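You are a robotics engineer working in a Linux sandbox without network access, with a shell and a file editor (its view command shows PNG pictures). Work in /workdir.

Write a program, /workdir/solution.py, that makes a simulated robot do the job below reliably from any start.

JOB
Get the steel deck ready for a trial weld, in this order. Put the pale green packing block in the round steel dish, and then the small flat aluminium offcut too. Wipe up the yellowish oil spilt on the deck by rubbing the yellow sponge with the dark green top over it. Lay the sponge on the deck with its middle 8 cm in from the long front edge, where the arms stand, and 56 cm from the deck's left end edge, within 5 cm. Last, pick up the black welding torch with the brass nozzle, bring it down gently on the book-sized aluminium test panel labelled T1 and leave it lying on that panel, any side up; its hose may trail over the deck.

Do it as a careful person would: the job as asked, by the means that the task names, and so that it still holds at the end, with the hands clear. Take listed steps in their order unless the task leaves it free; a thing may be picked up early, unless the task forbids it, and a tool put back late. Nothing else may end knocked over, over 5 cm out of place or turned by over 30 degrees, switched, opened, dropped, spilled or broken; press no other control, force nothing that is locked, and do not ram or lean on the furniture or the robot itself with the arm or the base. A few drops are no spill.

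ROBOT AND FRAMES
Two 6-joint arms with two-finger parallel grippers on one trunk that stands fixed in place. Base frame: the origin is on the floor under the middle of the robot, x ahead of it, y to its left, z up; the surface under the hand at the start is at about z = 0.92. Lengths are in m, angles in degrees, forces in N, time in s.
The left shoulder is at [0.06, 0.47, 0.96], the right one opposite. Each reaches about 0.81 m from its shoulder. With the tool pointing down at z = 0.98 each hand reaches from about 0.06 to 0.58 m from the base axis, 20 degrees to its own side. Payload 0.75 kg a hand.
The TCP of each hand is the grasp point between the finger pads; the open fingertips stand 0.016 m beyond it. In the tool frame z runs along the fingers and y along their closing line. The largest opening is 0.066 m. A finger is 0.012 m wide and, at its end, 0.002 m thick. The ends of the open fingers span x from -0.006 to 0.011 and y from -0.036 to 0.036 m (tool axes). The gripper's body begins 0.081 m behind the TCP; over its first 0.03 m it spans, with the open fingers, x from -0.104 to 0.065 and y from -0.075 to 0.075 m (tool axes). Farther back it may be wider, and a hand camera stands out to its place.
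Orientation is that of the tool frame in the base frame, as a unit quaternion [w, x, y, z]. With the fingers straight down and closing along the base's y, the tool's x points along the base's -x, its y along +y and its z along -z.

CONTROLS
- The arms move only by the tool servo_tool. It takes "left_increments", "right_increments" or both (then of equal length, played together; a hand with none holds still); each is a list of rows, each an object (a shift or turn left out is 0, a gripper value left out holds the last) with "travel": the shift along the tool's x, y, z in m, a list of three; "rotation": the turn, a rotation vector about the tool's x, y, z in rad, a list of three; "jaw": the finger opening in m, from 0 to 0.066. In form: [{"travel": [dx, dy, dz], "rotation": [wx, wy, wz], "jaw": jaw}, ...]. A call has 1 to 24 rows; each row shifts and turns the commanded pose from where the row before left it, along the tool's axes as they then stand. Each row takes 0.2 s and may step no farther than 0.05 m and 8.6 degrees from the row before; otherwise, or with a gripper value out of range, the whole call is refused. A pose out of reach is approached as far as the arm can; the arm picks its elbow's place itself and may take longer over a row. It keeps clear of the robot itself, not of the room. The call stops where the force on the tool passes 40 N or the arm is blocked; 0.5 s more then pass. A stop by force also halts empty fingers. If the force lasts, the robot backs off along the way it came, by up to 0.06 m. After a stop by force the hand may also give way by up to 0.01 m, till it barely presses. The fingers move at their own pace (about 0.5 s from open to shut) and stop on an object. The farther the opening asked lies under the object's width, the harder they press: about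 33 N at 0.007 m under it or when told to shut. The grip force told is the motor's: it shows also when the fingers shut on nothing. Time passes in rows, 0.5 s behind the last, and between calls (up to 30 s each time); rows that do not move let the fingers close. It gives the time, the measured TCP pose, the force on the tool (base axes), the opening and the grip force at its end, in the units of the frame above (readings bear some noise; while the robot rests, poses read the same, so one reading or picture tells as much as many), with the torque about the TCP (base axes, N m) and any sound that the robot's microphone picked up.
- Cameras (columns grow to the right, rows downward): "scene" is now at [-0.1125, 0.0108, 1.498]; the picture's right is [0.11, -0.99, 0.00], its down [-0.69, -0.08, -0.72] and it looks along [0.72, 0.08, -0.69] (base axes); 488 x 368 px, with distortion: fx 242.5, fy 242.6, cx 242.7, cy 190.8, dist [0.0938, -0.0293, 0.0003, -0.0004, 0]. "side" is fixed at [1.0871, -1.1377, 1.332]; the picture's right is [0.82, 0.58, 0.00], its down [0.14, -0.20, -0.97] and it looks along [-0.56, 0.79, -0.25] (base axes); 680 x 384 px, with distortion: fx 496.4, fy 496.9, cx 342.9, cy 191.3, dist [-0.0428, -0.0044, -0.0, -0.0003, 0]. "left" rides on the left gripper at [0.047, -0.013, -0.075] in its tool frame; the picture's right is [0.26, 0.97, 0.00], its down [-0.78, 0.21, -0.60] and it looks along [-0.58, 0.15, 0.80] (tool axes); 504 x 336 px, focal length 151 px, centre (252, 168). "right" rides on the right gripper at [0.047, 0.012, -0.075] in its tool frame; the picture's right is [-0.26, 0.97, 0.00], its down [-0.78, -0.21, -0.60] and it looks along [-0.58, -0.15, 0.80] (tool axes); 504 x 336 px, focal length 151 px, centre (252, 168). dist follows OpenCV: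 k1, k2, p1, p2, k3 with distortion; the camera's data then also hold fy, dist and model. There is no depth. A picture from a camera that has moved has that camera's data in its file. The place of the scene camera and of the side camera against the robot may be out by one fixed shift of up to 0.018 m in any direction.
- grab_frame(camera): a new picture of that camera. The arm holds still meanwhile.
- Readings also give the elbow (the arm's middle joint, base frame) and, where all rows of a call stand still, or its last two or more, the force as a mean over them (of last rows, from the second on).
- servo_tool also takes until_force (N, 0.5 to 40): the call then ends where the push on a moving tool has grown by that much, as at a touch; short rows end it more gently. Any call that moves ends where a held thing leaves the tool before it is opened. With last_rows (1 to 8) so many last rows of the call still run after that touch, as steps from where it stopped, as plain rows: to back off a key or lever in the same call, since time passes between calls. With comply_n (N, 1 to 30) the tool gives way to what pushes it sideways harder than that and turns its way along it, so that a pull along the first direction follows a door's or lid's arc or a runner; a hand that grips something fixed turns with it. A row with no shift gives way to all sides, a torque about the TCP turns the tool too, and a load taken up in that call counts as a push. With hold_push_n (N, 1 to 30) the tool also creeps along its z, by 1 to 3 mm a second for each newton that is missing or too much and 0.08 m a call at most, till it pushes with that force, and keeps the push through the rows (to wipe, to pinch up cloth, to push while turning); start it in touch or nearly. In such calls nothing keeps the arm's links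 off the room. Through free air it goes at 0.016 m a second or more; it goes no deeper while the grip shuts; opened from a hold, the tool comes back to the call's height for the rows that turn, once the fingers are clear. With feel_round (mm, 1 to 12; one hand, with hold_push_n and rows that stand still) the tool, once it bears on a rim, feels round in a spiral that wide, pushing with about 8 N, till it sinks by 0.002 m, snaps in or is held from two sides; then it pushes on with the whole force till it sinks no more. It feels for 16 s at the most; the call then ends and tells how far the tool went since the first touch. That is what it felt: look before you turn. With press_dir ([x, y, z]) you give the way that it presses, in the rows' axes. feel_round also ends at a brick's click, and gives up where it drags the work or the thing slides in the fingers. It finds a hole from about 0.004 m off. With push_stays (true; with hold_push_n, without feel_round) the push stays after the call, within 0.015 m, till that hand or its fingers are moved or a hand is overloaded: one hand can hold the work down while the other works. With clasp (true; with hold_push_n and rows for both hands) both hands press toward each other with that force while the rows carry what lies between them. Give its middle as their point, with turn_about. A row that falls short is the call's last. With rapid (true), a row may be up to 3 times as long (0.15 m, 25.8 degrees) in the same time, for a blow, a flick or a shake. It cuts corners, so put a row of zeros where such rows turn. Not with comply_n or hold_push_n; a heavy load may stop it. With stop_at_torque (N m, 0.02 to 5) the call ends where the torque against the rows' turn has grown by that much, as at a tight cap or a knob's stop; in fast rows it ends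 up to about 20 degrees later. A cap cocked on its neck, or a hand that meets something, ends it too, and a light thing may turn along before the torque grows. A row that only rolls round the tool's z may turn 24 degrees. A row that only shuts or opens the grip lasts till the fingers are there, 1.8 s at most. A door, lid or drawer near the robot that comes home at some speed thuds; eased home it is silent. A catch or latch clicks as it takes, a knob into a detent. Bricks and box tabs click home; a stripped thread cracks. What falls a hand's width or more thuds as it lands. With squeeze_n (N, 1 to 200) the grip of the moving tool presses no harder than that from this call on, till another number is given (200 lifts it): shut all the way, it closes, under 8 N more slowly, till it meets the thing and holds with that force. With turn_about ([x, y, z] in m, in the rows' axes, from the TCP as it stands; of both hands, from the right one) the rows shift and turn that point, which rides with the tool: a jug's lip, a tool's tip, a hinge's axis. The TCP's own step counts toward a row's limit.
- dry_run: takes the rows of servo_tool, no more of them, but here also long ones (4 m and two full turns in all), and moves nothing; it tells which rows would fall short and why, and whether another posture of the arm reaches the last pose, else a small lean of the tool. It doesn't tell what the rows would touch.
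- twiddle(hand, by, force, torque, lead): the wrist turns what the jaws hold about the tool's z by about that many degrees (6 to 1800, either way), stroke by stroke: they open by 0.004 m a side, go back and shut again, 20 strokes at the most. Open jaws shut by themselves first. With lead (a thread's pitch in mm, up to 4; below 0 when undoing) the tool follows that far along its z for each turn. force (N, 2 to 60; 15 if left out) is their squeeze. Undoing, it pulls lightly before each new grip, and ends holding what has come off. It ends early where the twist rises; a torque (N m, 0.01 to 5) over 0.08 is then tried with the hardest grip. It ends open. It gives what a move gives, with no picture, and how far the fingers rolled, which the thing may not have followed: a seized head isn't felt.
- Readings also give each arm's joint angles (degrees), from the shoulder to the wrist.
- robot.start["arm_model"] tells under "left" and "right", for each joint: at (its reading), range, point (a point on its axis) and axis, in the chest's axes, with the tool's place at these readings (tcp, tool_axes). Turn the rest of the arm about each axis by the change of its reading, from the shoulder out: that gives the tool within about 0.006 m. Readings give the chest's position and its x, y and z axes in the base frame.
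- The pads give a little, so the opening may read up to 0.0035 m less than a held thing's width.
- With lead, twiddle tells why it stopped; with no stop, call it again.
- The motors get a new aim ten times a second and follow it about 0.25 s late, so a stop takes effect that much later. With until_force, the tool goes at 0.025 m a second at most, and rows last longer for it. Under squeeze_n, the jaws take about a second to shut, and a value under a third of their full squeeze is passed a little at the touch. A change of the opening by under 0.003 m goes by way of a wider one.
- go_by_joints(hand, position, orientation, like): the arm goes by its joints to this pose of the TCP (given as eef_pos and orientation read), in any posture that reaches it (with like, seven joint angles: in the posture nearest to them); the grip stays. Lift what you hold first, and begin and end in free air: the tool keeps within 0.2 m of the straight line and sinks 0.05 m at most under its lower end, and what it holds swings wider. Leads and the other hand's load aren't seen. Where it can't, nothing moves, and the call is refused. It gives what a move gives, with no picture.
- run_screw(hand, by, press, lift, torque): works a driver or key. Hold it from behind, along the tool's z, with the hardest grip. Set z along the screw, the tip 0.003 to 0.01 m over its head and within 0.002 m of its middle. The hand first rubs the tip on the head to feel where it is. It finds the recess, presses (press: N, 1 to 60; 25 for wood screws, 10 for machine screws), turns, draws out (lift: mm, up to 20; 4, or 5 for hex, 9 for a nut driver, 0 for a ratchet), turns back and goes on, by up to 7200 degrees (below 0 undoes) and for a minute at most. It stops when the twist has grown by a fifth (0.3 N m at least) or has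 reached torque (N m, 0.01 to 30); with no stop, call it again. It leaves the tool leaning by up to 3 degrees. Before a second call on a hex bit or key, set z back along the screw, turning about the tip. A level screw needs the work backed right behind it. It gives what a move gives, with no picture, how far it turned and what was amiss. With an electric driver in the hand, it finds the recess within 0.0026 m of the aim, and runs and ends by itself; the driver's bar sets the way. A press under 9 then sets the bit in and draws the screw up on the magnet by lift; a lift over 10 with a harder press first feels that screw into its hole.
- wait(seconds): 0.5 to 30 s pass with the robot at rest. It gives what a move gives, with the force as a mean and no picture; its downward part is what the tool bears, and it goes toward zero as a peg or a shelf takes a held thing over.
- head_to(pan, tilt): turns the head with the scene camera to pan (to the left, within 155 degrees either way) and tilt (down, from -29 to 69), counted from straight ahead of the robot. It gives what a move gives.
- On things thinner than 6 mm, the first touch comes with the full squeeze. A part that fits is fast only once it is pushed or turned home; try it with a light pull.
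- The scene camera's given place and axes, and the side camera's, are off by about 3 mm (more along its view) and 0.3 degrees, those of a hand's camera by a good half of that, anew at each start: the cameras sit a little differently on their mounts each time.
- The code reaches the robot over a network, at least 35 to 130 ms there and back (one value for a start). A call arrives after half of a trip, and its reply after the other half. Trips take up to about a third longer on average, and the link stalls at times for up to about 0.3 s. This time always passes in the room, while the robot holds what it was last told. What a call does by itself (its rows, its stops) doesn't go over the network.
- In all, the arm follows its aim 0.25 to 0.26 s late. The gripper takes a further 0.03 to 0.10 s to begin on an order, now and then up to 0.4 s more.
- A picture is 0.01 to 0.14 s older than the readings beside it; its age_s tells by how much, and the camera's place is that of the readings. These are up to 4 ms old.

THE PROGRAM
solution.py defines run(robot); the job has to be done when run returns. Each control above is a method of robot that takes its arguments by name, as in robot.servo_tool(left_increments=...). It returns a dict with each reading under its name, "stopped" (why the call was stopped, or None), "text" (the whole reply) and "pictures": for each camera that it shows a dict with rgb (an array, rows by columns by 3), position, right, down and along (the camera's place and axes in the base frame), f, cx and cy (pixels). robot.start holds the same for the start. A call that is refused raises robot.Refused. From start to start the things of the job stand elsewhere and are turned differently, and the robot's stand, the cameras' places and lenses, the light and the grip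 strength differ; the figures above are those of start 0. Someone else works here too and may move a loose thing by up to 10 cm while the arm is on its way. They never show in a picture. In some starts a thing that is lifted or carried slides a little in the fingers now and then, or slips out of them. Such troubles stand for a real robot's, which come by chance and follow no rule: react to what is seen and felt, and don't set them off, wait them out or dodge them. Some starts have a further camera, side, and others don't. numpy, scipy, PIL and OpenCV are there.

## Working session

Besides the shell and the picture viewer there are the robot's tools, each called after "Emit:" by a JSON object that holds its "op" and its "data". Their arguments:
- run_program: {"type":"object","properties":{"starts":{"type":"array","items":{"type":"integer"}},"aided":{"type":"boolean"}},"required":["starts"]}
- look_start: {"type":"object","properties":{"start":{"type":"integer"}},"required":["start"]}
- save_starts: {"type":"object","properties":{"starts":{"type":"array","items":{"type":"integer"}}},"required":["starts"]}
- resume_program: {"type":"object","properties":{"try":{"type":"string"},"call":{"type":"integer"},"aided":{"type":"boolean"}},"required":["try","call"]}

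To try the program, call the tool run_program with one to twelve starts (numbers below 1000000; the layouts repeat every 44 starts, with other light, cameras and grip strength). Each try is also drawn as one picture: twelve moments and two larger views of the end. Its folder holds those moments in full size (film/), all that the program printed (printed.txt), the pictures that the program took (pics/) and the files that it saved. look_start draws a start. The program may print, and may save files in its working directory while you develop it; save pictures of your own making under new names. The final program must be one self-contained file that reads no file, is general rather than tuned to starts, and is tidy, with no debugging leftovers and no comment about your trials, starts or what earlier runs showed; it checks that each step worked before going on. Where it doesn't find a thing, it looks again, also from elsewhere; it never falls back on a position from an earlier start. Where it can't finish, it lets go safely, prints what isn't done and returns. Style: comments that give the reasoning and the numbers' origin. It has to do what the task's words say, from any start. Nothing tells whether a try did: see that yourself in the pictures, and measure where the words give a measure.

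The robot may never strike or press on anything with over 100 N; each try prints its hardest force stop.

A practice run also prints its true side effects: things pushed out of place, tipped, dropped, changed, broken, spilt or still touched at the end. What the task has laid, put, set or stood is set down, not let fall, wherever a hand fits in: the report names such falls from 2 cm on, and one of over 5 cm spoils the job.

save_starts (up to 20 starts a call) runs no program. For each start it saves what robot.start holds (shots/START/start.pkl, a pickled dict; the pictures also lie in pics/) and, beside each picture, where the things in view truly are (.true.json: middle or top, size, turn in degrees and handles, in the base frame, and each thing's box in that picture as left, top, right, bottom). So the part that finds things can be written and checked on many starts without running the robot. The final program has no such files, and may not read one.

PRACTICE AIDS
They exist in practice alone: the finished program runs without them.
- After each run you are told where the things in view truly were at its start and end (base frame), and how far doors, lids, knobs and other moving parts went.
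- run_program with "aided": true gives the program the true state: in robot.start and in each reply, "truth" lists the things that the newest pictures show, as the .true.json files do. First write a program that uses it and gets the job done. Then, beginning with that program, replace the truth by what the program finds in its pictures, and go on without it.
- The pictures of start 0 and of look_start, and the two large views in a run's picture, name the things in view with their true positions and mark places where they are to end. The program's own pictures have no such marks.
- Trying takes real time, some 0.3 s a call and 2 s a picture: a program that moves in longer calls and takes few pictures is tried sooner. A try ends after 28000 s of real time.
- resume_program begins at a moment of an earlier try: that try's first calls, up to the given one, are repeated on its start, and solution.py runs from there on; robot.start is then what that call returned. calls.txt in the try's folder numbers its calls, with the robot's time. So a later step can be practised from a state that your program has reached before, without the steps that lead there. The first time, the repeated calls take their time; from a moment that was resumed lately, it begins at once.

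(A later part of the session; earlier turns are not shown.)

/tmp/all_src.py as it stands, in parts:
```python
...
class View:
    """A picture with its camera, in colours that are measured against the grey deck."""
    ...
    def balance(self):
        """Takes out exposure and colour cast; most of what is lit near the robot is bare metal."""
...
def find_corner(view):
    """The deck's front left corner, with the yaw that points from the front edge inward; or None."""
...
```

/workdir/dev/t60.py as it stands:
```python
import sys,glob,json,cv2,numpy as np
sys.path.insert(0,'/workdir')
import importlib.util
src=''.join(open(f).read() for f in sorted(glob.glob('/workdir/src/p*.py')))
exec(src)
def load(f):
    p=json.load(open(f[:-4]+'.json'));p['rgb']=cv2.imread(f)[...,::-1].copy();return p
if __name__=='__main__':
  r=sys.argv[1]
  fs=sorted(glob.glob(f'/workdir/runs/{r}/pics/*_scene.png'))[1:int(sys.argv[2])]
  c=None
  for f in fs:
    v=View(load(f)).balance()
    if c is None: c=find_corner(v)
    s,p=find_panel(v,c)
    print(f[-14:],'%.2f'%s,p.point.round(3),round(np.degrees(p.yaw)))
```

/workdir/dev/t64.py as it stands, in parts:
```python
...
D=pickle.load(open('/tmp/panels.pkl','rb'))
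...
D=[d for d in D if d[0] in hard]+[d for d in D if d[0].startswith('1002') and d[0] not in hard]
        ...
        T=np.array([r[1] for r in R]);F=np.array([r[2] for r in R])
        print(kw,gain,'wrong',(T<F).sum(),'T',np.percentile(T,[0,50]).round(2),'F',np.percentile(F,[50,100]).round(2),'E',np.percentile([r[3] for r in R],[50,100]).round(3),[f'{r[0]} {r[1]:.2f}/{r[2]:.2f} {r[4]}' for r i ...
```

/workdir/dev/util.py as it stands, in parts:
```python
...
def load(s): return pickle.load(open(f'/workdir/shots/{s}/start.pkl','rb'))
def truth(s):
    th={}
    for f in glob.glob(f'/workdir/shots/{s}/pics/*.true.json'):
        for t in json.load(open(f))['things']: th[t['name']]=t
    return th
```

```bash
cd /workdir && for r in runs/032_*; do echo $r; awk '/^> over_rim/{p=1} /^> set_down|^<!/{if(p){print substr($0,1,70)};p=0} p&&/over_rim|  #[0-9]+ [0-9]/{print substr($0,1,100)}' $r/out.txt | sed 's/ t\[.*F/ F/' | head -32; done
```

```text
runs/032_start1004
> over_rim G(block right p25 r0 o0) P(0.318,0.030,0.934,60)
  #26 30.8 r4  [0.29, -0.4189, 0.9872] d[-2, 0, -9] F[2, 1, -10] e128 j25,79 w=0.0381 g=
  #27 31.5 r1  [0.2894, -0.4189, 0.9956] d[-2, 0, -10] F[3, 0, -10] e127 j25,80 w=0.0381
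  #28 35.7 r18  [0.3046, -0.1633, 0.998] d[-2, -4, -6] F[-8, -10, -4] e113 j6,51 w=0.03
  #29 37.2 r5  [0.3107, -0.0997, 0.9905] d[-1, -4, -8] F[-7, -12, -4] e102 j3,51 w=0.03
  #30 39.6 r9  [0.3194, 0.0308, 0.9904] d[0, -4, -10] F[-9, -18, -6] e70 j-1,60 w=0.038
> over_rim G(block right p25 r0 o0) P(0.319,0.062,0.934,80 w40)
  #32 40.9 r3  [0.3173, 0.0637, 0.9927] d[-2, -2, -10] F[-12, -21, -7] e56 j8,68 w=0.03
> set_down G(block right p25 r0 o0) P(0.319,0.062,0.934,80 w40)
> over_rim G(offcut right p30 r0 o0) P(0.359,0.025,0.934,79)
  #72 109.7 r4  [0.2879, -0.541, 0.9873] d[-3, 0, -8] F[1, 1, -10] e130 j-30,78 w=0.023
  #73 110.5 r1  [0.2877, -0.5414, 0.9954] d[-3, -1, -9] F[2, 1, -10] e129 j-30,79 w=0.0
  #74 115.8 r24  [0.3306, -0.1954, 0.9982] d[-6, -32, -6] F[-9, -8, -4] e117 j18,47 w=
  #75 116.9 r2  [0.334, -0.1667, 0.9989] d[-2, -3, -5] F[-10, -8, -5] e110 j24,52 w=0.0
  #76 118.4 r5  [0.3429, -0.1044, 0.9919] d[-3, -4, -6] F[-9, -10, -2] e100 j21,51 w=0.
  #77 120.8 r9  [0.3612, 0.0266, 0.9891] d[-1, -3, -9] F[-12, -18, -6] e68 j14,58 w=0.0
> over_rim G(offcut right p30 r0 o0) P(0.373,0.057,0.934,80 w24)
  #79 122.5 r3  [0.3734, 0.0582, 0.9921] d[0, -2, -9] F[-13, -22, -6] e54 j13,64 w=0.02
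> set_down G(offcut right p30 r0 o0) P(0.373,0.057,0.934,80 w24)
runs/032_start165
> over_rim G(block left p5 r0 o0) P(0.337,0.233,0.934,-40)
  #88 109.3 l6  [0.2693, 0.01, 0.9764] d[1, 1, -18] F[-5, 12, -8] e64 j2,84 w=0.0392 g=6
  #89 110.2 l2  [0.2695, 0.0094, 0.9949] d[1, 1, -18] F[-6, 14, -9] e61 j2,88 w=0.0392 g
  #90 112.2 l7  [0.2828, 0.0488, 0.9838] d[0, -2, -19] F[10, -21, 4] e73 j-2,82 w=0.0392
  #91 113.8 l5  [0.3011, 0.1081, 0.9934] d[1, -2, -16] F[9, -17, 4] e85 j-2,79 w=0.0392 
  #92 116.1 l9  [0.3354, 0.2338, 0.9957] d[0, -2, -11] F[11, -10, 3] e102 j-0,75 w=0.039
> over_rim G(block left p5 r0 o0) P(0.339,0.226,0.934,-40 w40)
  #94 117.0 l1  [0.3368, 0.2314, 0.9957] d[-3, 4, -6] F[-10, 9, -5] e102 j-0,74 w=0.0392
> set_down G(block left p5 r0 o0) P(0.339,0.226,0.934,-40 w40)
> over_rim G(offcut left p5 r0 o0) P(0.305,0.197,0.934,-38)
  #165 237.7 l6  [0.267, 0.0204, 0.9754] d[-1, 3, -24] F[-1, 4, -8] e66 j4,85 w=0.0227 g
  #166 238.7 l2  [0.268, 0.019, 0.9981] d[0, 1, -21] F[-4, 8, -8] e62 j4,89 w=0.0227 g=3
  #167 241.1 l9  [0.2698, 0.0197, 0.9845] d[1, 1, -18] F[8, -18, 4] e66 j-2,85 w=0.0227 
  #168 242.4 l4  [0.2771, 0.0669, 0.9896] d[-1, -2, -19] F[9, -18, 4] e78 j-2,81 w=0.022
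  #169 244.8 l9  [0.3062, 0.1971, 0.9989] d[1, -1, -11] F[10, -13, 3] e101 j-1,76 w=0.02
> over_rim G(offcut left p5 r0 o0) P(0.309,0.194,0.934,-43 w24)
  #171 245.9 l1  [0.3076, 0.1956, 0.9967] d[0, 0, -5] F[6, -8, 5] e101 j-1,74 w=0.0227 g
> set_down G(offcut left p5 r0 o0) P(0.309,0.194,0.934,-43 w24)
runs/032_start169
> over_rim G(block left p15 r0 o0) P(0.364,0.258,0.934,-40)
  #57 76.3 l6  [0.3187, -0.0072, 0.9672] d[-1, 0, -33] F[1, -3, -9] e61 j8,78 w=0.0384 g
  #58 77.7 l4  [0.3136, 0.0017, 0.9976] d[0, -1, -31] F[1, -1, -9] e60 j8,81 w=0.0384 g=
  #59 79.8 l7  [0.3379, 0.0686, 0.9811] d[-1, -1, -23] F[11, -19, 2] e81 j-4,69 w=0.0384
  #60 81.4 l5  [0.3487, 0.1282, 0.9964] d[0, -3, -18] F[11, -15, 2] e90 j-3,68 w=0.0384 
  #61 83.8 l9  [0.3637, 0.2608, 0.9983] d[0, 0, -12] F[12, -9, 3] e109 j2,64 w=0.0384 g=
> over_rim G(block left p15 r0 o0) P(0.374,0.231,0.934,-40 w40)
  #63 85.2 l3  [0.3707, 0.2352, 0.9999] d[-3, 4, -3] F[-10, 9, -2] e105 j1,63 w=0.0384 g
> set_down G(block left p15 r0 o0) P(0.374,0.231,0.934,-40 w40)
> over_rim G(offcut left p10 r0 o0) P(0.396,0.278,0.934,-41)
  #129 202.3 l6  [0.2936, -0.0017, 0.9783] d[-1, 2, -21] F[-3, 6, -8] e61 j5,82 w=0.0228
  #130 203.3 l2  [0.2913, 0.0032, 0.987] d[0, 0, -30] F[1, -3, -8] e60 j5,84 w=0.0228 g=
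  #131 204.1 l1  [0.2897, 0.0059, 0.997] d[0, -1, -28] F[3, -10, -5] e60 j5,85 w=0.0228 
  #132 206.1 l7  [0.3306, 0.0972, 0.9836] d[-2, -1, -20] F[12, -17, 2] e83 j-2,74 w=0.02
  #133 207.6 l5  [0.3553, 0.1553, 0.9932] d[1, -1, -18] F[12, -13, 2] e90 j-1,73 w=0.022
  #134 210.0 l9  [0.3954, 0.277, 0.9955] d[1, -2, -14] F[14, -9, 3] e101 j2,70 w=0.0228 
> over_rim G(offcut left p10 r0 o0) P(0.408,0.260,0.934,-37 w24)
  #136 211.6 l2  [0.4046, 0.2642, 1.0009] d[-3, 3, -4] F[-11, 7, -2] e98 j1,70 w=0.0228 
> set_down G(offcut left p10 r0 o0) P(0.408,0.260,0.934,-37 w24)
runs/032_start172
> over_rim G(block right p30 r0 o0) P(0.303,0.065,0.934,60)
  #24 31.9 r4  [0.3867, -0.3297, 0.9793] d[-2, -1, -15] F[1, 1, -10] e112 j32,71 w=0.03
  #25 32.9 r2  [0.3877, -0.3297, 0.9962] d[-1, -1, -16] F[1, 1, -9] e109 j31,73 w=0.039
  #26 35.3 r15  [0.3685, -0.2274, 0.9973] d[24, -107, -7] F[2, 3, 0] e112 j26,56 w=0.021
<! carry the right hand lost its grip
> over_rim G(block right p35 r0 o0) P(0.304,0.066,0.934,60)
  #52 68.4 r4  [0.3814, -0.2897, 0.9786] d[-2, -1, -15] F[1, 1, -10] e116 j38,61 w=0.03
  #53 69.5 r2  [0.3825, -0.29, 0.9961] d[-1, -1, -15] F[1, 0, -10] e114 j37,64 w=0.0391
  #54 72.6 r12  [0.3433, -0.123, 0.9964] d[-2, -4, -8] F[-6, -8, -2] e110 j12,38 w=0.03
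  #55 74.2 r5  [0.3338, -0.0595, 0.9924] d[-1, -3, -8] F[-8, -12, -4] e101 j4,38 w=0.03
  #56 76.5 r9  [0.3057, 0.065, 0.9904] d[1, -4, -10] F[-7, -18, -5] e74 j-5,47 w=0.0381
> over_rim G(block right p35 r0 o0) P(0.322,0.090,0.934,60 w40)
  #58 77.7 r2  [0.3194, 0.0923, 0.9905] d[-2, -2, -11] F[-10, -20, -6] e63 j-4,51 w=0.0
> set_down G(block right p35 r0 o0) P(0.322,0.090,0.934,60 w40)
> over_rim G(offcut right p35 r0 o0) P(0.266,0.088,0.934,59)
  #95 143.9 r4  [0.3795, -0.2155, 0.9775] d[-3, -2, -18] F[1, 1, -8] e108 j37,61 w=0.02
  #96 144.9 r2  [0.3805, -0.2151, 0.9959] d[-2, -1, -19] F[0, 1, -8] e106 j36,63 w=0.02
  #97 147.3 r9  [0.3321, -0.0945, 0.9965] d[-2, -5, -8] F[-8, -10, -2] e107 j6,38 w=0.0
  #98 148.9 r5  [0.3137, -0.0314, 0.992] d[-1, -3, -8] F[-8, -13, -4] e98 j-1,39 w=0.02
  #99 151.2 r9  [0.2679, 0.0883, 0.9895] d[1, -4, -11] F[-5, -19, -5] e71 j-10,49 w=0.0
> over_rim G(offcut right p35 r0 o0) P(0.285,0.115,0.934,59 w24)
  #101 153.1 r3  [0.283, 0.116, 0.9917] d[-2, -2, -11] F[-7, -21, -5] e59 j-9,54 w=0.02
> set_down G(offcut right p35 r0 o0) P(0.285,0.115,0.934,59 w24)
runs/032_start173
> over_rim G(block left p5 r0 o0) P(0.304,0.269,0.934,-40)
  #57 72.9 l6  [0.2689, 0.0029, 0.9685] d[-1, 1, -30] F[0, 2, -10] e62 j2,86 w=0.039 g=7
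  #58 74.1 l3  [0.2657, 0.0095, 0.9959] d[0, -1, -29] F[0, 1, -10] e60 j2,89 w=0.039 g=8
  #59 75.9 l6  [0.2808, 0.0786, 0.9835] d[-1, -2, -19] F[8, -18, 2] e82 j-2,79 w=0.039 g
  #60 77.5 l5  [0.2892, 0.1394, 0.9941] d[-1, -2, -16] F[9, -15, 3] e93 j-2,77 w=0.039 g
  #61 79.8 l9  [0.303, 0.2699, 0.9979] d[-1, -2, -9] F[11, -10, 4] e112 j-0,74 w=0.039 g
> over_rim G(block left p5 r0 o0) P(0.315,0.254,0.934,-40 w40)
  #63 81.0 l2  [0.3125, 0.2617, 0.9939] d[-4, 6, -5] F[-8, 9, -4] e111 j0,72 w=0.039 g=7
> set_down G(block left p5 r0 o0) P(0.315,0.254,0.934,-40 w40)
> over_rim G(offcut left p5 r0 o0) P(0.284,0.233,0.934,-45)
  #132 199.5 l6  [0.2552, -0.0026, 0.9792] d[-1, 2, -19] F[-4, 11, -9] e62 j2,86 w=0.022
  #133 200.5 l2  [0.2534, 0.0005, 0.9859] d[0, 0, -28] F[1, 0, -9] e60 j2,88 w=0.0228 g=
  #134 201.5 l2  [0.2522, 0.0042, 0.9964] d[0, -1, -26] F[0, -3, -7] e60 j2,89 w=0.0228 
  #135 203.3 l6  [0.2607, 0.0408, 0.9836] d[0, -3, -19] F[9, -20, 3] e74 j-2,82 w=0.0228
  #136 204.8 l5  [0.2693, 0.1047, 0.9948] d[0, -2, -15] F[8, -16, 4] e88 j-2,78 w=0.0228
  #137 207.2 l9  [0.2852, 0.2339, 0.9976] d[1, -1, -8] F[9, -11, 4] e110 j-0,74 w=0.0228
> over_rim G(offcut left p5 r0 o0) P(0.286,0.222,0.934,-41 w24)
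  #139 208.6 l1  [0.2834, 0.2268, 0.995] d[-1, 4, -4] F[-7, 9, -2] e110 j-0,72 w=0.0228 
> set_down G(offcut left p5 r0 o0) P(0.286,0.222,0.934,-41 w24)
```

```bash
cd /workdir/dev && sed -e "s/^D=pickle.*/D=[]/" -e "s/^D=\[d for d in D if d\[0\] in hard.*/exec(open('t70d.py').read())/" t64.py > t70.py && cat > t70d.py <<'E'
from util import truth
for d in sorted(glob.glob('/workdir/runs/02[89]_*')):
    s=int(d.split('start')[-1])
    if s not in (160,165,1001,1006,170,1003,154,166): continue
    fs=sorted(glob.glob(d+'/pics/*_scene.png'));c=None
    for k in (1,2): c=c or find_corner(View(load(fs[k])).balance())
    t=truth(s%44)['aluminium test panel']
    D.append((str(s),load(fs[-1]),(c.point,c.yaw),t['centre'],t['yaw']))
E
sed -i 's/for r in R\[:3\]/for r in R[:8]/' t70.py; python3 t70.py "[dict(band=0.015)]" "[1.0]"
```

```text
{'band': 0.015} 1.0 wrong 0 T [0.5  0.52] F [0.43 0.46] E [0.008 0.018] ['1006 0.50/0.42 ([-0.01, 0.15], 0)', '170 0.53/0.45 ([-0.05, -0.01], 0)', '160 0.51/0.44 ([0.38, -0.22], -61)', '166 0.56/0.46 ([-0.06, -0.0], 1)', '154 0.56/0.45 ([-0.01, 0.16], 0)', '1001 0.52/0.40 ([0.11, -0.04], 24)', '1003 0.55/0.42 ([0.12, -0.04], 22)', '165 0.50/0.37 ([-0.06, 0.0], 3)']
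```

```bash
cd /workdir && ls && wc -l src/* && grep -n "ENOUGH" src/* && cat dev/build.sh
```

```text
__pycache__
dev
mont.py
out.txt
pics
runs
shots
solution.py
src
src_bak1
src_bak2
src_bak3
src_bak4
src_bak5
src_bak6
start0
tab.py
v
  116 src/p0_head.py
  138 src/p1_view.py
  152 src/p2_solid.py
  124 src/p3_edges.py
   47 src/p4_deck.py
   72 src/p5_torch.py
  274 src/p6_arm.py
  163 src/p7_plan.py
  368 src/p8_cell.py
  349 src/p9_job.py
 1803 total
src/p8_cell.py:6:ENOUGH = {"panel": 0.48, "dish": 0.42, "block": 0.55, "offcut": 0.72, "sponge": 0.72, "torch": 0.28, "nozzle": 0.35}
src/p8_cell.py:45:            return (pose if score > ENOUGH[name] else None), None
src/p8_cell.py:51:        best = (ENOUGH[name], None, None)
#!/bin/bash
cd /workdir
if [ "$1" = final ]; then cat src/p*.py > solution.py
elif [ -n "$1" ]; then cat src/p*.py dev/$1 dev/spy.py > solution.py
else cat src/p*.py dev/spy.py > solution.py; fi
python3 -m py_compile solution.py; wc -l solution.py; date
```

```bash
cd /workdir && grep -n "def over_rim" -A60 src/p*
```

```text
src/p9_job.py:59:    def over_rim(self, grip, pose):
src/p9_job.py-60-        """Takes the held thing to above a pose in the dish, 12 mm over the rim: should it slip, it falls only 40."""
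src/p9_job.py-61-        arm, axes = self.arms[grip.side], grip.axes(pose.yaw)
src/p9_job.py-62-        point = grip.point(Pose(at_height(pose.point, DISH_RIM_Z + 0.012), pose.yaw), arm.jaw)
src/p9_job.py-63-        way, back = gap(arm.point, point), heading(bearing(arm.point - point))
src/p9_job.py-64-        if way > 0.1 or arm.point[2] < point[2] - 0.012:
src/p9_job.py-65-            self.carry(grip, Pose(at_height(pose.point + min(way, 0.19) * back, DISH_RIM_Z), pose.yaw), 0.012)
src/p9_job.py-66-        # How far the arm sags depends on the way it goes, so that is taken out on the same line, short of the rim.
src/p9_job.py-67-        for short in (0.13, 0.0):
src/p9_job.py-68-            if short < way:
src/p9_job.py-69-                arm.step_to(drawn_in(arm.side, point + short * back, axes, FULL_STRETCH), axes, 0.015)
src/p9_job.py-70-
src/p9_job.py-71-    def in_dish(self, name):
src/p9_job.py-72-        return gap(self.known[name].point, self.known["dish"].point) < DISH_FLOOR_RADIUS
src/p9_job.py-73-
src/p9_job.py-74-    def put_in_dish(self, name):
src/p9_job.py-75-        self.survey("panel", "dish")
src/p9_job.py-76-        # The head camera barely shows the offcut, so where a hand last saw it or set it down stands.
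src/p9_job.py-77-        if name not in self.by_head and (name == "block" or name not in self.known or self.mishap is not None):
src/p9_job.py-78-            self.search(name, self.known["panel"].point)
src/p9_job.py-79-        self.mishap = None
src/p9_job.py-80-        thing = self.known[name]
src/p9_job.py-81-        stuck = len(self.failed_grips) > 2 or not grips_for(name, thing, self.things(name))
src/p9_job.py-82-        # One that has slipped in and leans on the wall is laid flat, if the fingers can be got round it.
src/p9_job.py-83-        flat = max(gap(corner, self.known["dish"].point) for corner in thing.place(box(thing.size))) < DISH_RIM_RADIUS
src/p9_job.py-84-        if self.in_dish(name) and (flat or name in self.finished or stuck and self.tries["drag " + name] > 1):
src/p9_job.py-85-            return True
src/p9_job.py-86-        if stuck:
src/p9_job.py-87-            self.tries["drag " + name] += 1
src/p9_job.py-88-            self.failed_grips = []
src/p9_job.py-89-            self.drag_free(name)
src/p9_job.py-90-            return False
src/p9_job.py-91-
src/p9_job.py-92-        def onward(grip):
src/p9_job.py-93-            return self.to_dish(grip)[0]
src/p9_job.py-94-
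src/p9_job.py-95-        self.finished.discard(name)
src/p9_job.py-96-        grip, by_relay = self.take(name, onward)
src/p9_job.py-97-        grip, arm = grip.squared(), self.arms[grip.side]
src/p9_job.py-98-        cost, pose = self.to_dish(grip)
src/p9_job.py-99-        for _ in range(3):
src/p9_job.py-100-            if pose is None or cost > by_relay or self.held_size == BLOCK_LEANING:
src/p9_job.py-101-                break
src/p9_job.py-102-            # The camera looks ahead of the fingers; from a little behind, it shows the whole dish.
src/p9_job.py-103-            self.over_rim(grip, Pose(pose.place((-0.07 * np.sin(grip.pitch), 0, 0)), pose.yaw))
src/p9_job.py-104-            view = arm.look()
src/p9_job.py-105-            if not (self.sight(arm, "dish", view=view) or self.glance("dish")):
src/p9_job.py-106-                break
src/p9_job.py-107-            if name == "offcut":
src/p9_job.py-108-                self.sight(arm, "block", self.known["dish"].point, view)
src/p9_job.py-109-            cost, better = self.to_dish(grip)
src/p9_job.py-110-            if better is not None and cost <= by_relay + 2 and gap(better.point, pose.point) < 0.04:
src/p9_job.py-111-                self.over_rim(grip, better)
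src/p9_job.py-112-                self.set_down(grip, better)
src/p9_job.py-113-                self.finished.add(name)
src/p9_job.py-114-                if name == "block":
src/p9_job.py-115-                    return bool(self.sight(arm, name)) and self.in_dish(name)
src/p9_job.py-116-                # Bright on bright steel, the offcut may not show. Then the spot where it touched down counts.
src/p9_job.py-117-                view = arm.look()
src/p9_job.py-118-                self.sight(arm, "dish", view=view)
src/p9_job.py-119-                self.sight(arm, name, view=view, reach=0.015)
```

```bash
cd /workdir && cat src/p6_arm.py
```

```text
# ---------------------------------------------------------------- the arms

def tool_axes(yaw, pitch=0.0, roll=0.0):
    """Fingers down and closing across yaw, then leant forward (pitch) and to the left (roll)."""
    return turn(yaw * UP) @ turn([roll, 0, 0]) @ turn([0, -pitch, 0]) @ np.diag([-1.0, 1.0, -1.0])


def nearer_side(point):
    return min(SIDES, key=lambda side: gap(point, SHOULDER[side]))


def stretch(side, points, axes):
    """Distance from the shoulder to the wrist with the TCP at these points."""
    return np.linalg.norm(points - WRIST_TO_TCP * axes[:, 2] - SHOULDER[side], axis=-1)


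def wrist_bend(side, points, axes):
    """The sine of the angle by which the fingers point below the forearm's line, with the TCP at these points."""
    wrist = points - WRIST_TO_TCP * axes[:, 2] - SHOULDER[side]
    span, level = np.linalg.norm(wrist, axis=-1), np.linalg.norm(wrist[..., :2], axis=-1)
    slope = np.arctan2(wrist[..., 2], level) - np.arccos(np.minimum(span / ARM_LENGTH, 1.0))
    return np.sin(slope) * (wrist[..., :2] @ axes[:2, 2]) / level - np.cos(slope) * axes[2, 2]


def drawn_in(side, point, axes, most=TRAVEL_STRETCH):
    """The point, moved level toward the shoulder until the stretch is no more than this."""
    wrist = point - WRIST_TO_TCP * axes[:, 2] - SHOULDER[side]
    excess = np.hypot(wrist[0], wrist[1]) - np.sqrt(most ** 2 - wrist[2] ** 2)
    return point - max(excess, 0.0) * heading(bearing(wrist))


class Arm:
    """One arm. Poses are where the hand truly is, as far as its error has been seen."""

    def __init__(self, robot, side):
        self.robot, self.side = robot, side
        self.reading = robot.start
        self.aim, self.aim_axes = self.read_pose()      # what the servo was last told
        self.error = np.zeros(3)                        # lean about x and y, and rise
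        self.camera_offsets = []                        # seen along the closing line
        self.load = None                                # corners of what it holds, in tool axes
        self.held_width = 0.0
        self.parked = False

    def read_pose(self):
        w, x, y, z = self.reading[self.side + "_orientation"]
        return np.array(self.reading[self.side + "_eef_pos"]), Rotation.from_quat([x, y, z, w]).as_matrix()

    @property
    def lean(self):
        return turn([self.error[0], self.error[1], 0.0])

    @property
    def point(self):
        return self.read_pose()[0] + self.error[2] * UP

    @property
    def axes(self):
        return self.lean @ self.read_pose()[1]

    @property
    def yaw(self):
        return bearing(np.cross(self.axes[:, 1], UP))

    @property
    def jaw(self):
        return self.reading[self.side + "_gripper_width"]

    @property
    def grip_force(self):
        return self.reading[self.side + "_grasp_force"]

    def rows(self, aim, aim_axes, stride, jaw=None):
        """Rows for a straight way from the present aim to a new one, which is noted as told."""
        spin = Rotation.from_matrix(self.aim_axes.T @ aim_axes).as_rotvec()
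        shift = aim - self.aim
        count = int(max(1, np.ceil(np.linalg.norm(shift) / stride), np.ceil(np.linalg.norm(spin) / 0.14)))
        rows = [{"travel": (shift / count @ self.aim_axes @ turn(spin * i / count)).tolist(),
                 "rotation": (spin / count).tolist()} for i in range(count)]
        if jaw is not None:
            rows[0]["jaw"] = float(np.clip(jaw, 0.0, JAW_OPEN))
        self.aim, self.aim_axes = np.array(aim, float), aim_axes
        return rows

    def play(self, rows, **options):
        """Sends the rows; returns why they were stopped, if they were."""
        self.parked = False
        for first in range(0, len(rows), 24):
            self.reading = self.robot.servo_tool(**{self.side + "_increments": rows[first:first + 24]}, **options)
            stopped = self.reading["stopped"] or ("out of reach" if "out of reach" in self.reading["text"] else None)
            if stopped or "hold_push_n" in options:
                self.aim, self.aim_axes = self.read_pose()      # these leave the servo aiming where the tool is
            self.check_hold()
            if stopped:
                return stopped
        return None

    def drive(self, aim, aim_axes, stride, jaw=None, **options):
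        """Takes the aim straight to a new one, or with None keeps it; returns why the arm was stopped, if it was."""
        for _ in range(5):
            rows = self.rows(self.aim if aim is None else aim, self.aim_axes if aim is None else aim_axes, stride, jaw)
            stopped = self.play(rows, **options)
            # Soft foam that only shifts in the fingers is also reported as gone. The grip says that it isn't.
            if "left the tool" not in (stopped or ""):
                return stopped
            self.reading = self.robot.wait(seconds=1.0)     # till the fingers rest, or the next move is stopped too
        return None

    def move(self, point, axes=None, jaw=None, stride=0.04, **options):
        axes = self.aim_axes if axes is None else self.lean.T @ axes
        return self.drive(np.asarray(point) - self.error[2] * UP, axes, stride, jaw, **options)

    def shift(self, by, stride=0.04):
        return self.drive(self.aim + by, self.aim_axes, stride)

    def set_jaw(self, jaw, **options):
        return self.drive(None, None, 1.0, jaw, **options)

    def settle(self, point, within=0.002, tries=3, slack=0.0):
        """Friction and sag leave the tool up to 20 mm off its aim; this moves the aim to make up.

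        Up to slack, an error in height is left as it is.
        """
        for _ in range(tries):
            off = point - self.point
            off[2] -= np.clip(off[2], -slack, slack)
            if np.linalg.norm(off) < within or self.shift(0.85 * off * min(1.0, 0.02 / np.linalg.norm(off))):
                return

    def step_to(self, point, axes, stride=0.005):
        """A short, slow move that also makes up for what the last one was off."""
        self.drive(self.aim + point - self.point, self.lean.T @ axes, stride)

    def go(self, point, axes=None, jaw=None, stride=0.04):
        """A move through free air. Friction alone may stop one, so it gets a second, slower try."""
        axes = self.lean @ self.aim_axes if axes is None else axes
        if self.move(point, axes, jaw, stride) and self.move(point, axes, jaw, stride / 2):
            raise Setback(f"the {self.side} arm was stopped on its way")

    def rise(self, z, stride=0.02):
        """Up to this height by the readings: on its way up the tool trails its aim, the more so with a load."""
        most = max(stretch(self.side, self.point, self.axes) - 0.003, TRAVEL_STRETCH)      # as near plumb as it can
        for _ in range(5):
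            if self.point[2] > z - 0.004:
                return
            self.shift(drawn_in(self.side, at_height(self.point, z + 0.004), self.axes, most) - self.point, stride)

    def travel(self, point, axes, jaw):
        """Takes the empty hand up, across above everything, and down to this pose."""
        self.rise(TRAVEL_Z - 0.02)
        if gap(point, self.point) > 0.03 or np.trace(axes.T @ self.axes) < 2.9:
            self.go(drawn_in(self.side, at_height(point, max(point[2], TRAVEL_Z)), axes), axes, jaw)
        self.go(point, axes, jaw, 0.02)

    def park(self):
        """Out of the head camera's way and the other arm's."""
        if self.parked:
            return
        self.rise(TRAVEL_Z - 0.02)
        self.error = np.zeros(3)                # it goes with the posture
        point, axes = SHOULDER[self.side] + (0.21, 0.0, 0.19), tool_axes(0.0)
        self.go(point, axes, JAW_OPEN)
        # After a stop, the aim is known only to a degree or so. A move by joints sets it exactly.
        x, y, z, w = Rotation.from_matrix(axes).as_quat()
        self.reading = self.robot.go_by_joints(hand=self.side, position=point.tolist(), orientation=[w, x, y, z],
                                               like=self.reading[self.side + "_joint angles"])
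        self.parked = True

    def lower(self, z, touch=4.5):
        """Comes straight down, in short steps, on what should stop the TCP at about height z.

        On the way down, friction alone reads as 5 to 9 N upward. A touch is so many
        newtons beyond what the last free steps read; a 4 mm step adds up to 9 more.
        """
        free = 11.0
        while self.point[2] > z - 0.02:
            before = self.point[2]
            step = np.clip(before - (z + 0.01), 0.004, 0.012)
            stopped = self.shift(-step * UP)
            push = self.reading[self.side + "_contact_force"][2]
            if stopped or push > free + touch:
                self.shift(0.004 * UP)          # friction keeps it there, but now barely pressing
                return
            if before - self.point[2] > 0.75 * step:
                free = np.clip(push, 6.0, free)

    def shut(self, jaw, squeeze, thing):
        """Closes on a thing, and from now on watches that it stays."""
        for _ in range(4):
            self.set_jaw(jaw, squeeze_n=squeeze)
            self.set_jaw(jaw)                   # lets a soft grip finish closing
            if self.jaw < thing.size[1] + 0.003:
                break
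            self.shift(0.003 * UP)              # the tips drag on the ground, which is enough to stall it
        self.load = (thing.place(box(thing.size)) - self.point) @ self.axes
        self.held_width = self.jaw
        self.check_hold()

    def check_hold(self):
        if self.load is None:
            return
        # Fingers that were told to stop at a width show a loss by their force alone.
        if self.jaw < 0.5 * self.held_width or self.grip_force < 1.5:
            self.load = None
            raise Setback(f"the {self.side} hand lost its grip")

    def open_to(self, jaw):
        for _ in range(3):
            self.set_jaw(jaw, squeeze_n=200)
            if self.jaw > jaw - 0.001:
                return
            # The tips are dragging. A change of under 3 mm would not be made, hence the step back.
            self.drive(self.aim + 0.003 * UP, self.aim_axes, 1.0, min(self.jaw, jaw - 0.005))

    def release(self, jaw=JAW_OPEN):
        """Opens to this width, rises clear of what it held, and draws back along the fingers."""
        self.load, z = None, self.point[2]
        if jaw < JAW_OPEN:
            self.set_jaw(jaw - 0.005, squeeze_n=200)        # a first little way lets a hard thing settle
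        for _ in range(5):
            self.open_to(jaw)
            self.rise(z + 0.04, 0.01)
            if jaw < JAW_OPEN:
                break
            # The sponge is light and as wide as the opening, so it may cling. A pinch tells, and squares it up.
            self.set_jaw(0.04)
            if self.grip_force < 2.5:
                break
            # Opened 10 mm above the deck, it isn't wedged askew between the deck and the pads.
            for _ in range(12):
                if self.point[2] < z + 0.012 or self.shift(-0.006 * UP):
                    break
        self.drive(self.aim - 0.03 * self.axes[:, 2], self.aim_axes, 0.015, jaw)

    def hide_in(self, view):
        """Marks where this arm may stand in the head camera's picture."""
        cube = lattice((-1, 1), (-1, 1), (-1, 1))
        joints = (SHOULDER[self.side], np.array(self.reading[self.side + "_elbow"]),
                  self.point - WRIST_TO_TCP * self.axes[:, 2])
        for near, far in zip(joints, joints[1:]):
            view.hide(np.vstack([near + 0.035 * cube, far + 0.035 * cube]), 1)
        hand = np.vstack([cube * (0.075, 0.08, 0.06) - (0.02, 0, 0.14), cube * (0.01, 0.04, 0) + (0, 0, 0.016)])
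        for bulk in [hand] + ([] if self.load is None else [self.load]):
            view.hide(bulk @ self.axes.T + self.point, 3)

    def check_camera(self, view):
        """The camera sits a little off on its mount; the open fingers' inner edges show how far."""
        point, axes = self.read_pose()
        x, y = np.meshgrid(np.linspace(-0.002, 0.004, 7), np.arange(0.028, 0.041, 0.0001))
        edges = []
        for sign in (1, -1):
            across = np.stack([x, sign * y, np.full_like(x, TIP_BEYOND_TCP)], -1) @ axes.T + point
            light = sample(view.rgb.mean(2), view.project(across)).mean(1) + 1
            fall = np.log(light[:-12] / light[12:])
            if fall.max() < 0.5:
                return                  # something dark lies behind the fingertip
            edges.append(sign * np.average(y[6:-6, 0], weights=np.maximum(fall - fall.max() / 2, 0)))
        if abs(edges[0] - edges[1] - JAW_OPEN) < 0.005:
            self.camera_offsets.append(np.mean(edges))

    def look(self):
        view = View(self.robot.grab_frame(camera=self.side)["pictures"][self.side])
        if self.jaw > JAW_OPEN - 0.0005:
            self.check_camera(view)
        view.tcp, axes = self.read_pose()
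        view.eye -= axes[:, 1] * np.median(self.camera_offsets or [0.0])
        view.eye, view.axes = view.nudged(self.error)
        view.tcp = self.point
        for bulk in finger_bulks(self.jaw) + ([] if self.load is None else [self.load]):
            view.hide(bulk @ self.axes.T + self.point, 4)
        view.hidden[300:] = True        # the gripper's own body may show along the lower border
        return view.balance()
```

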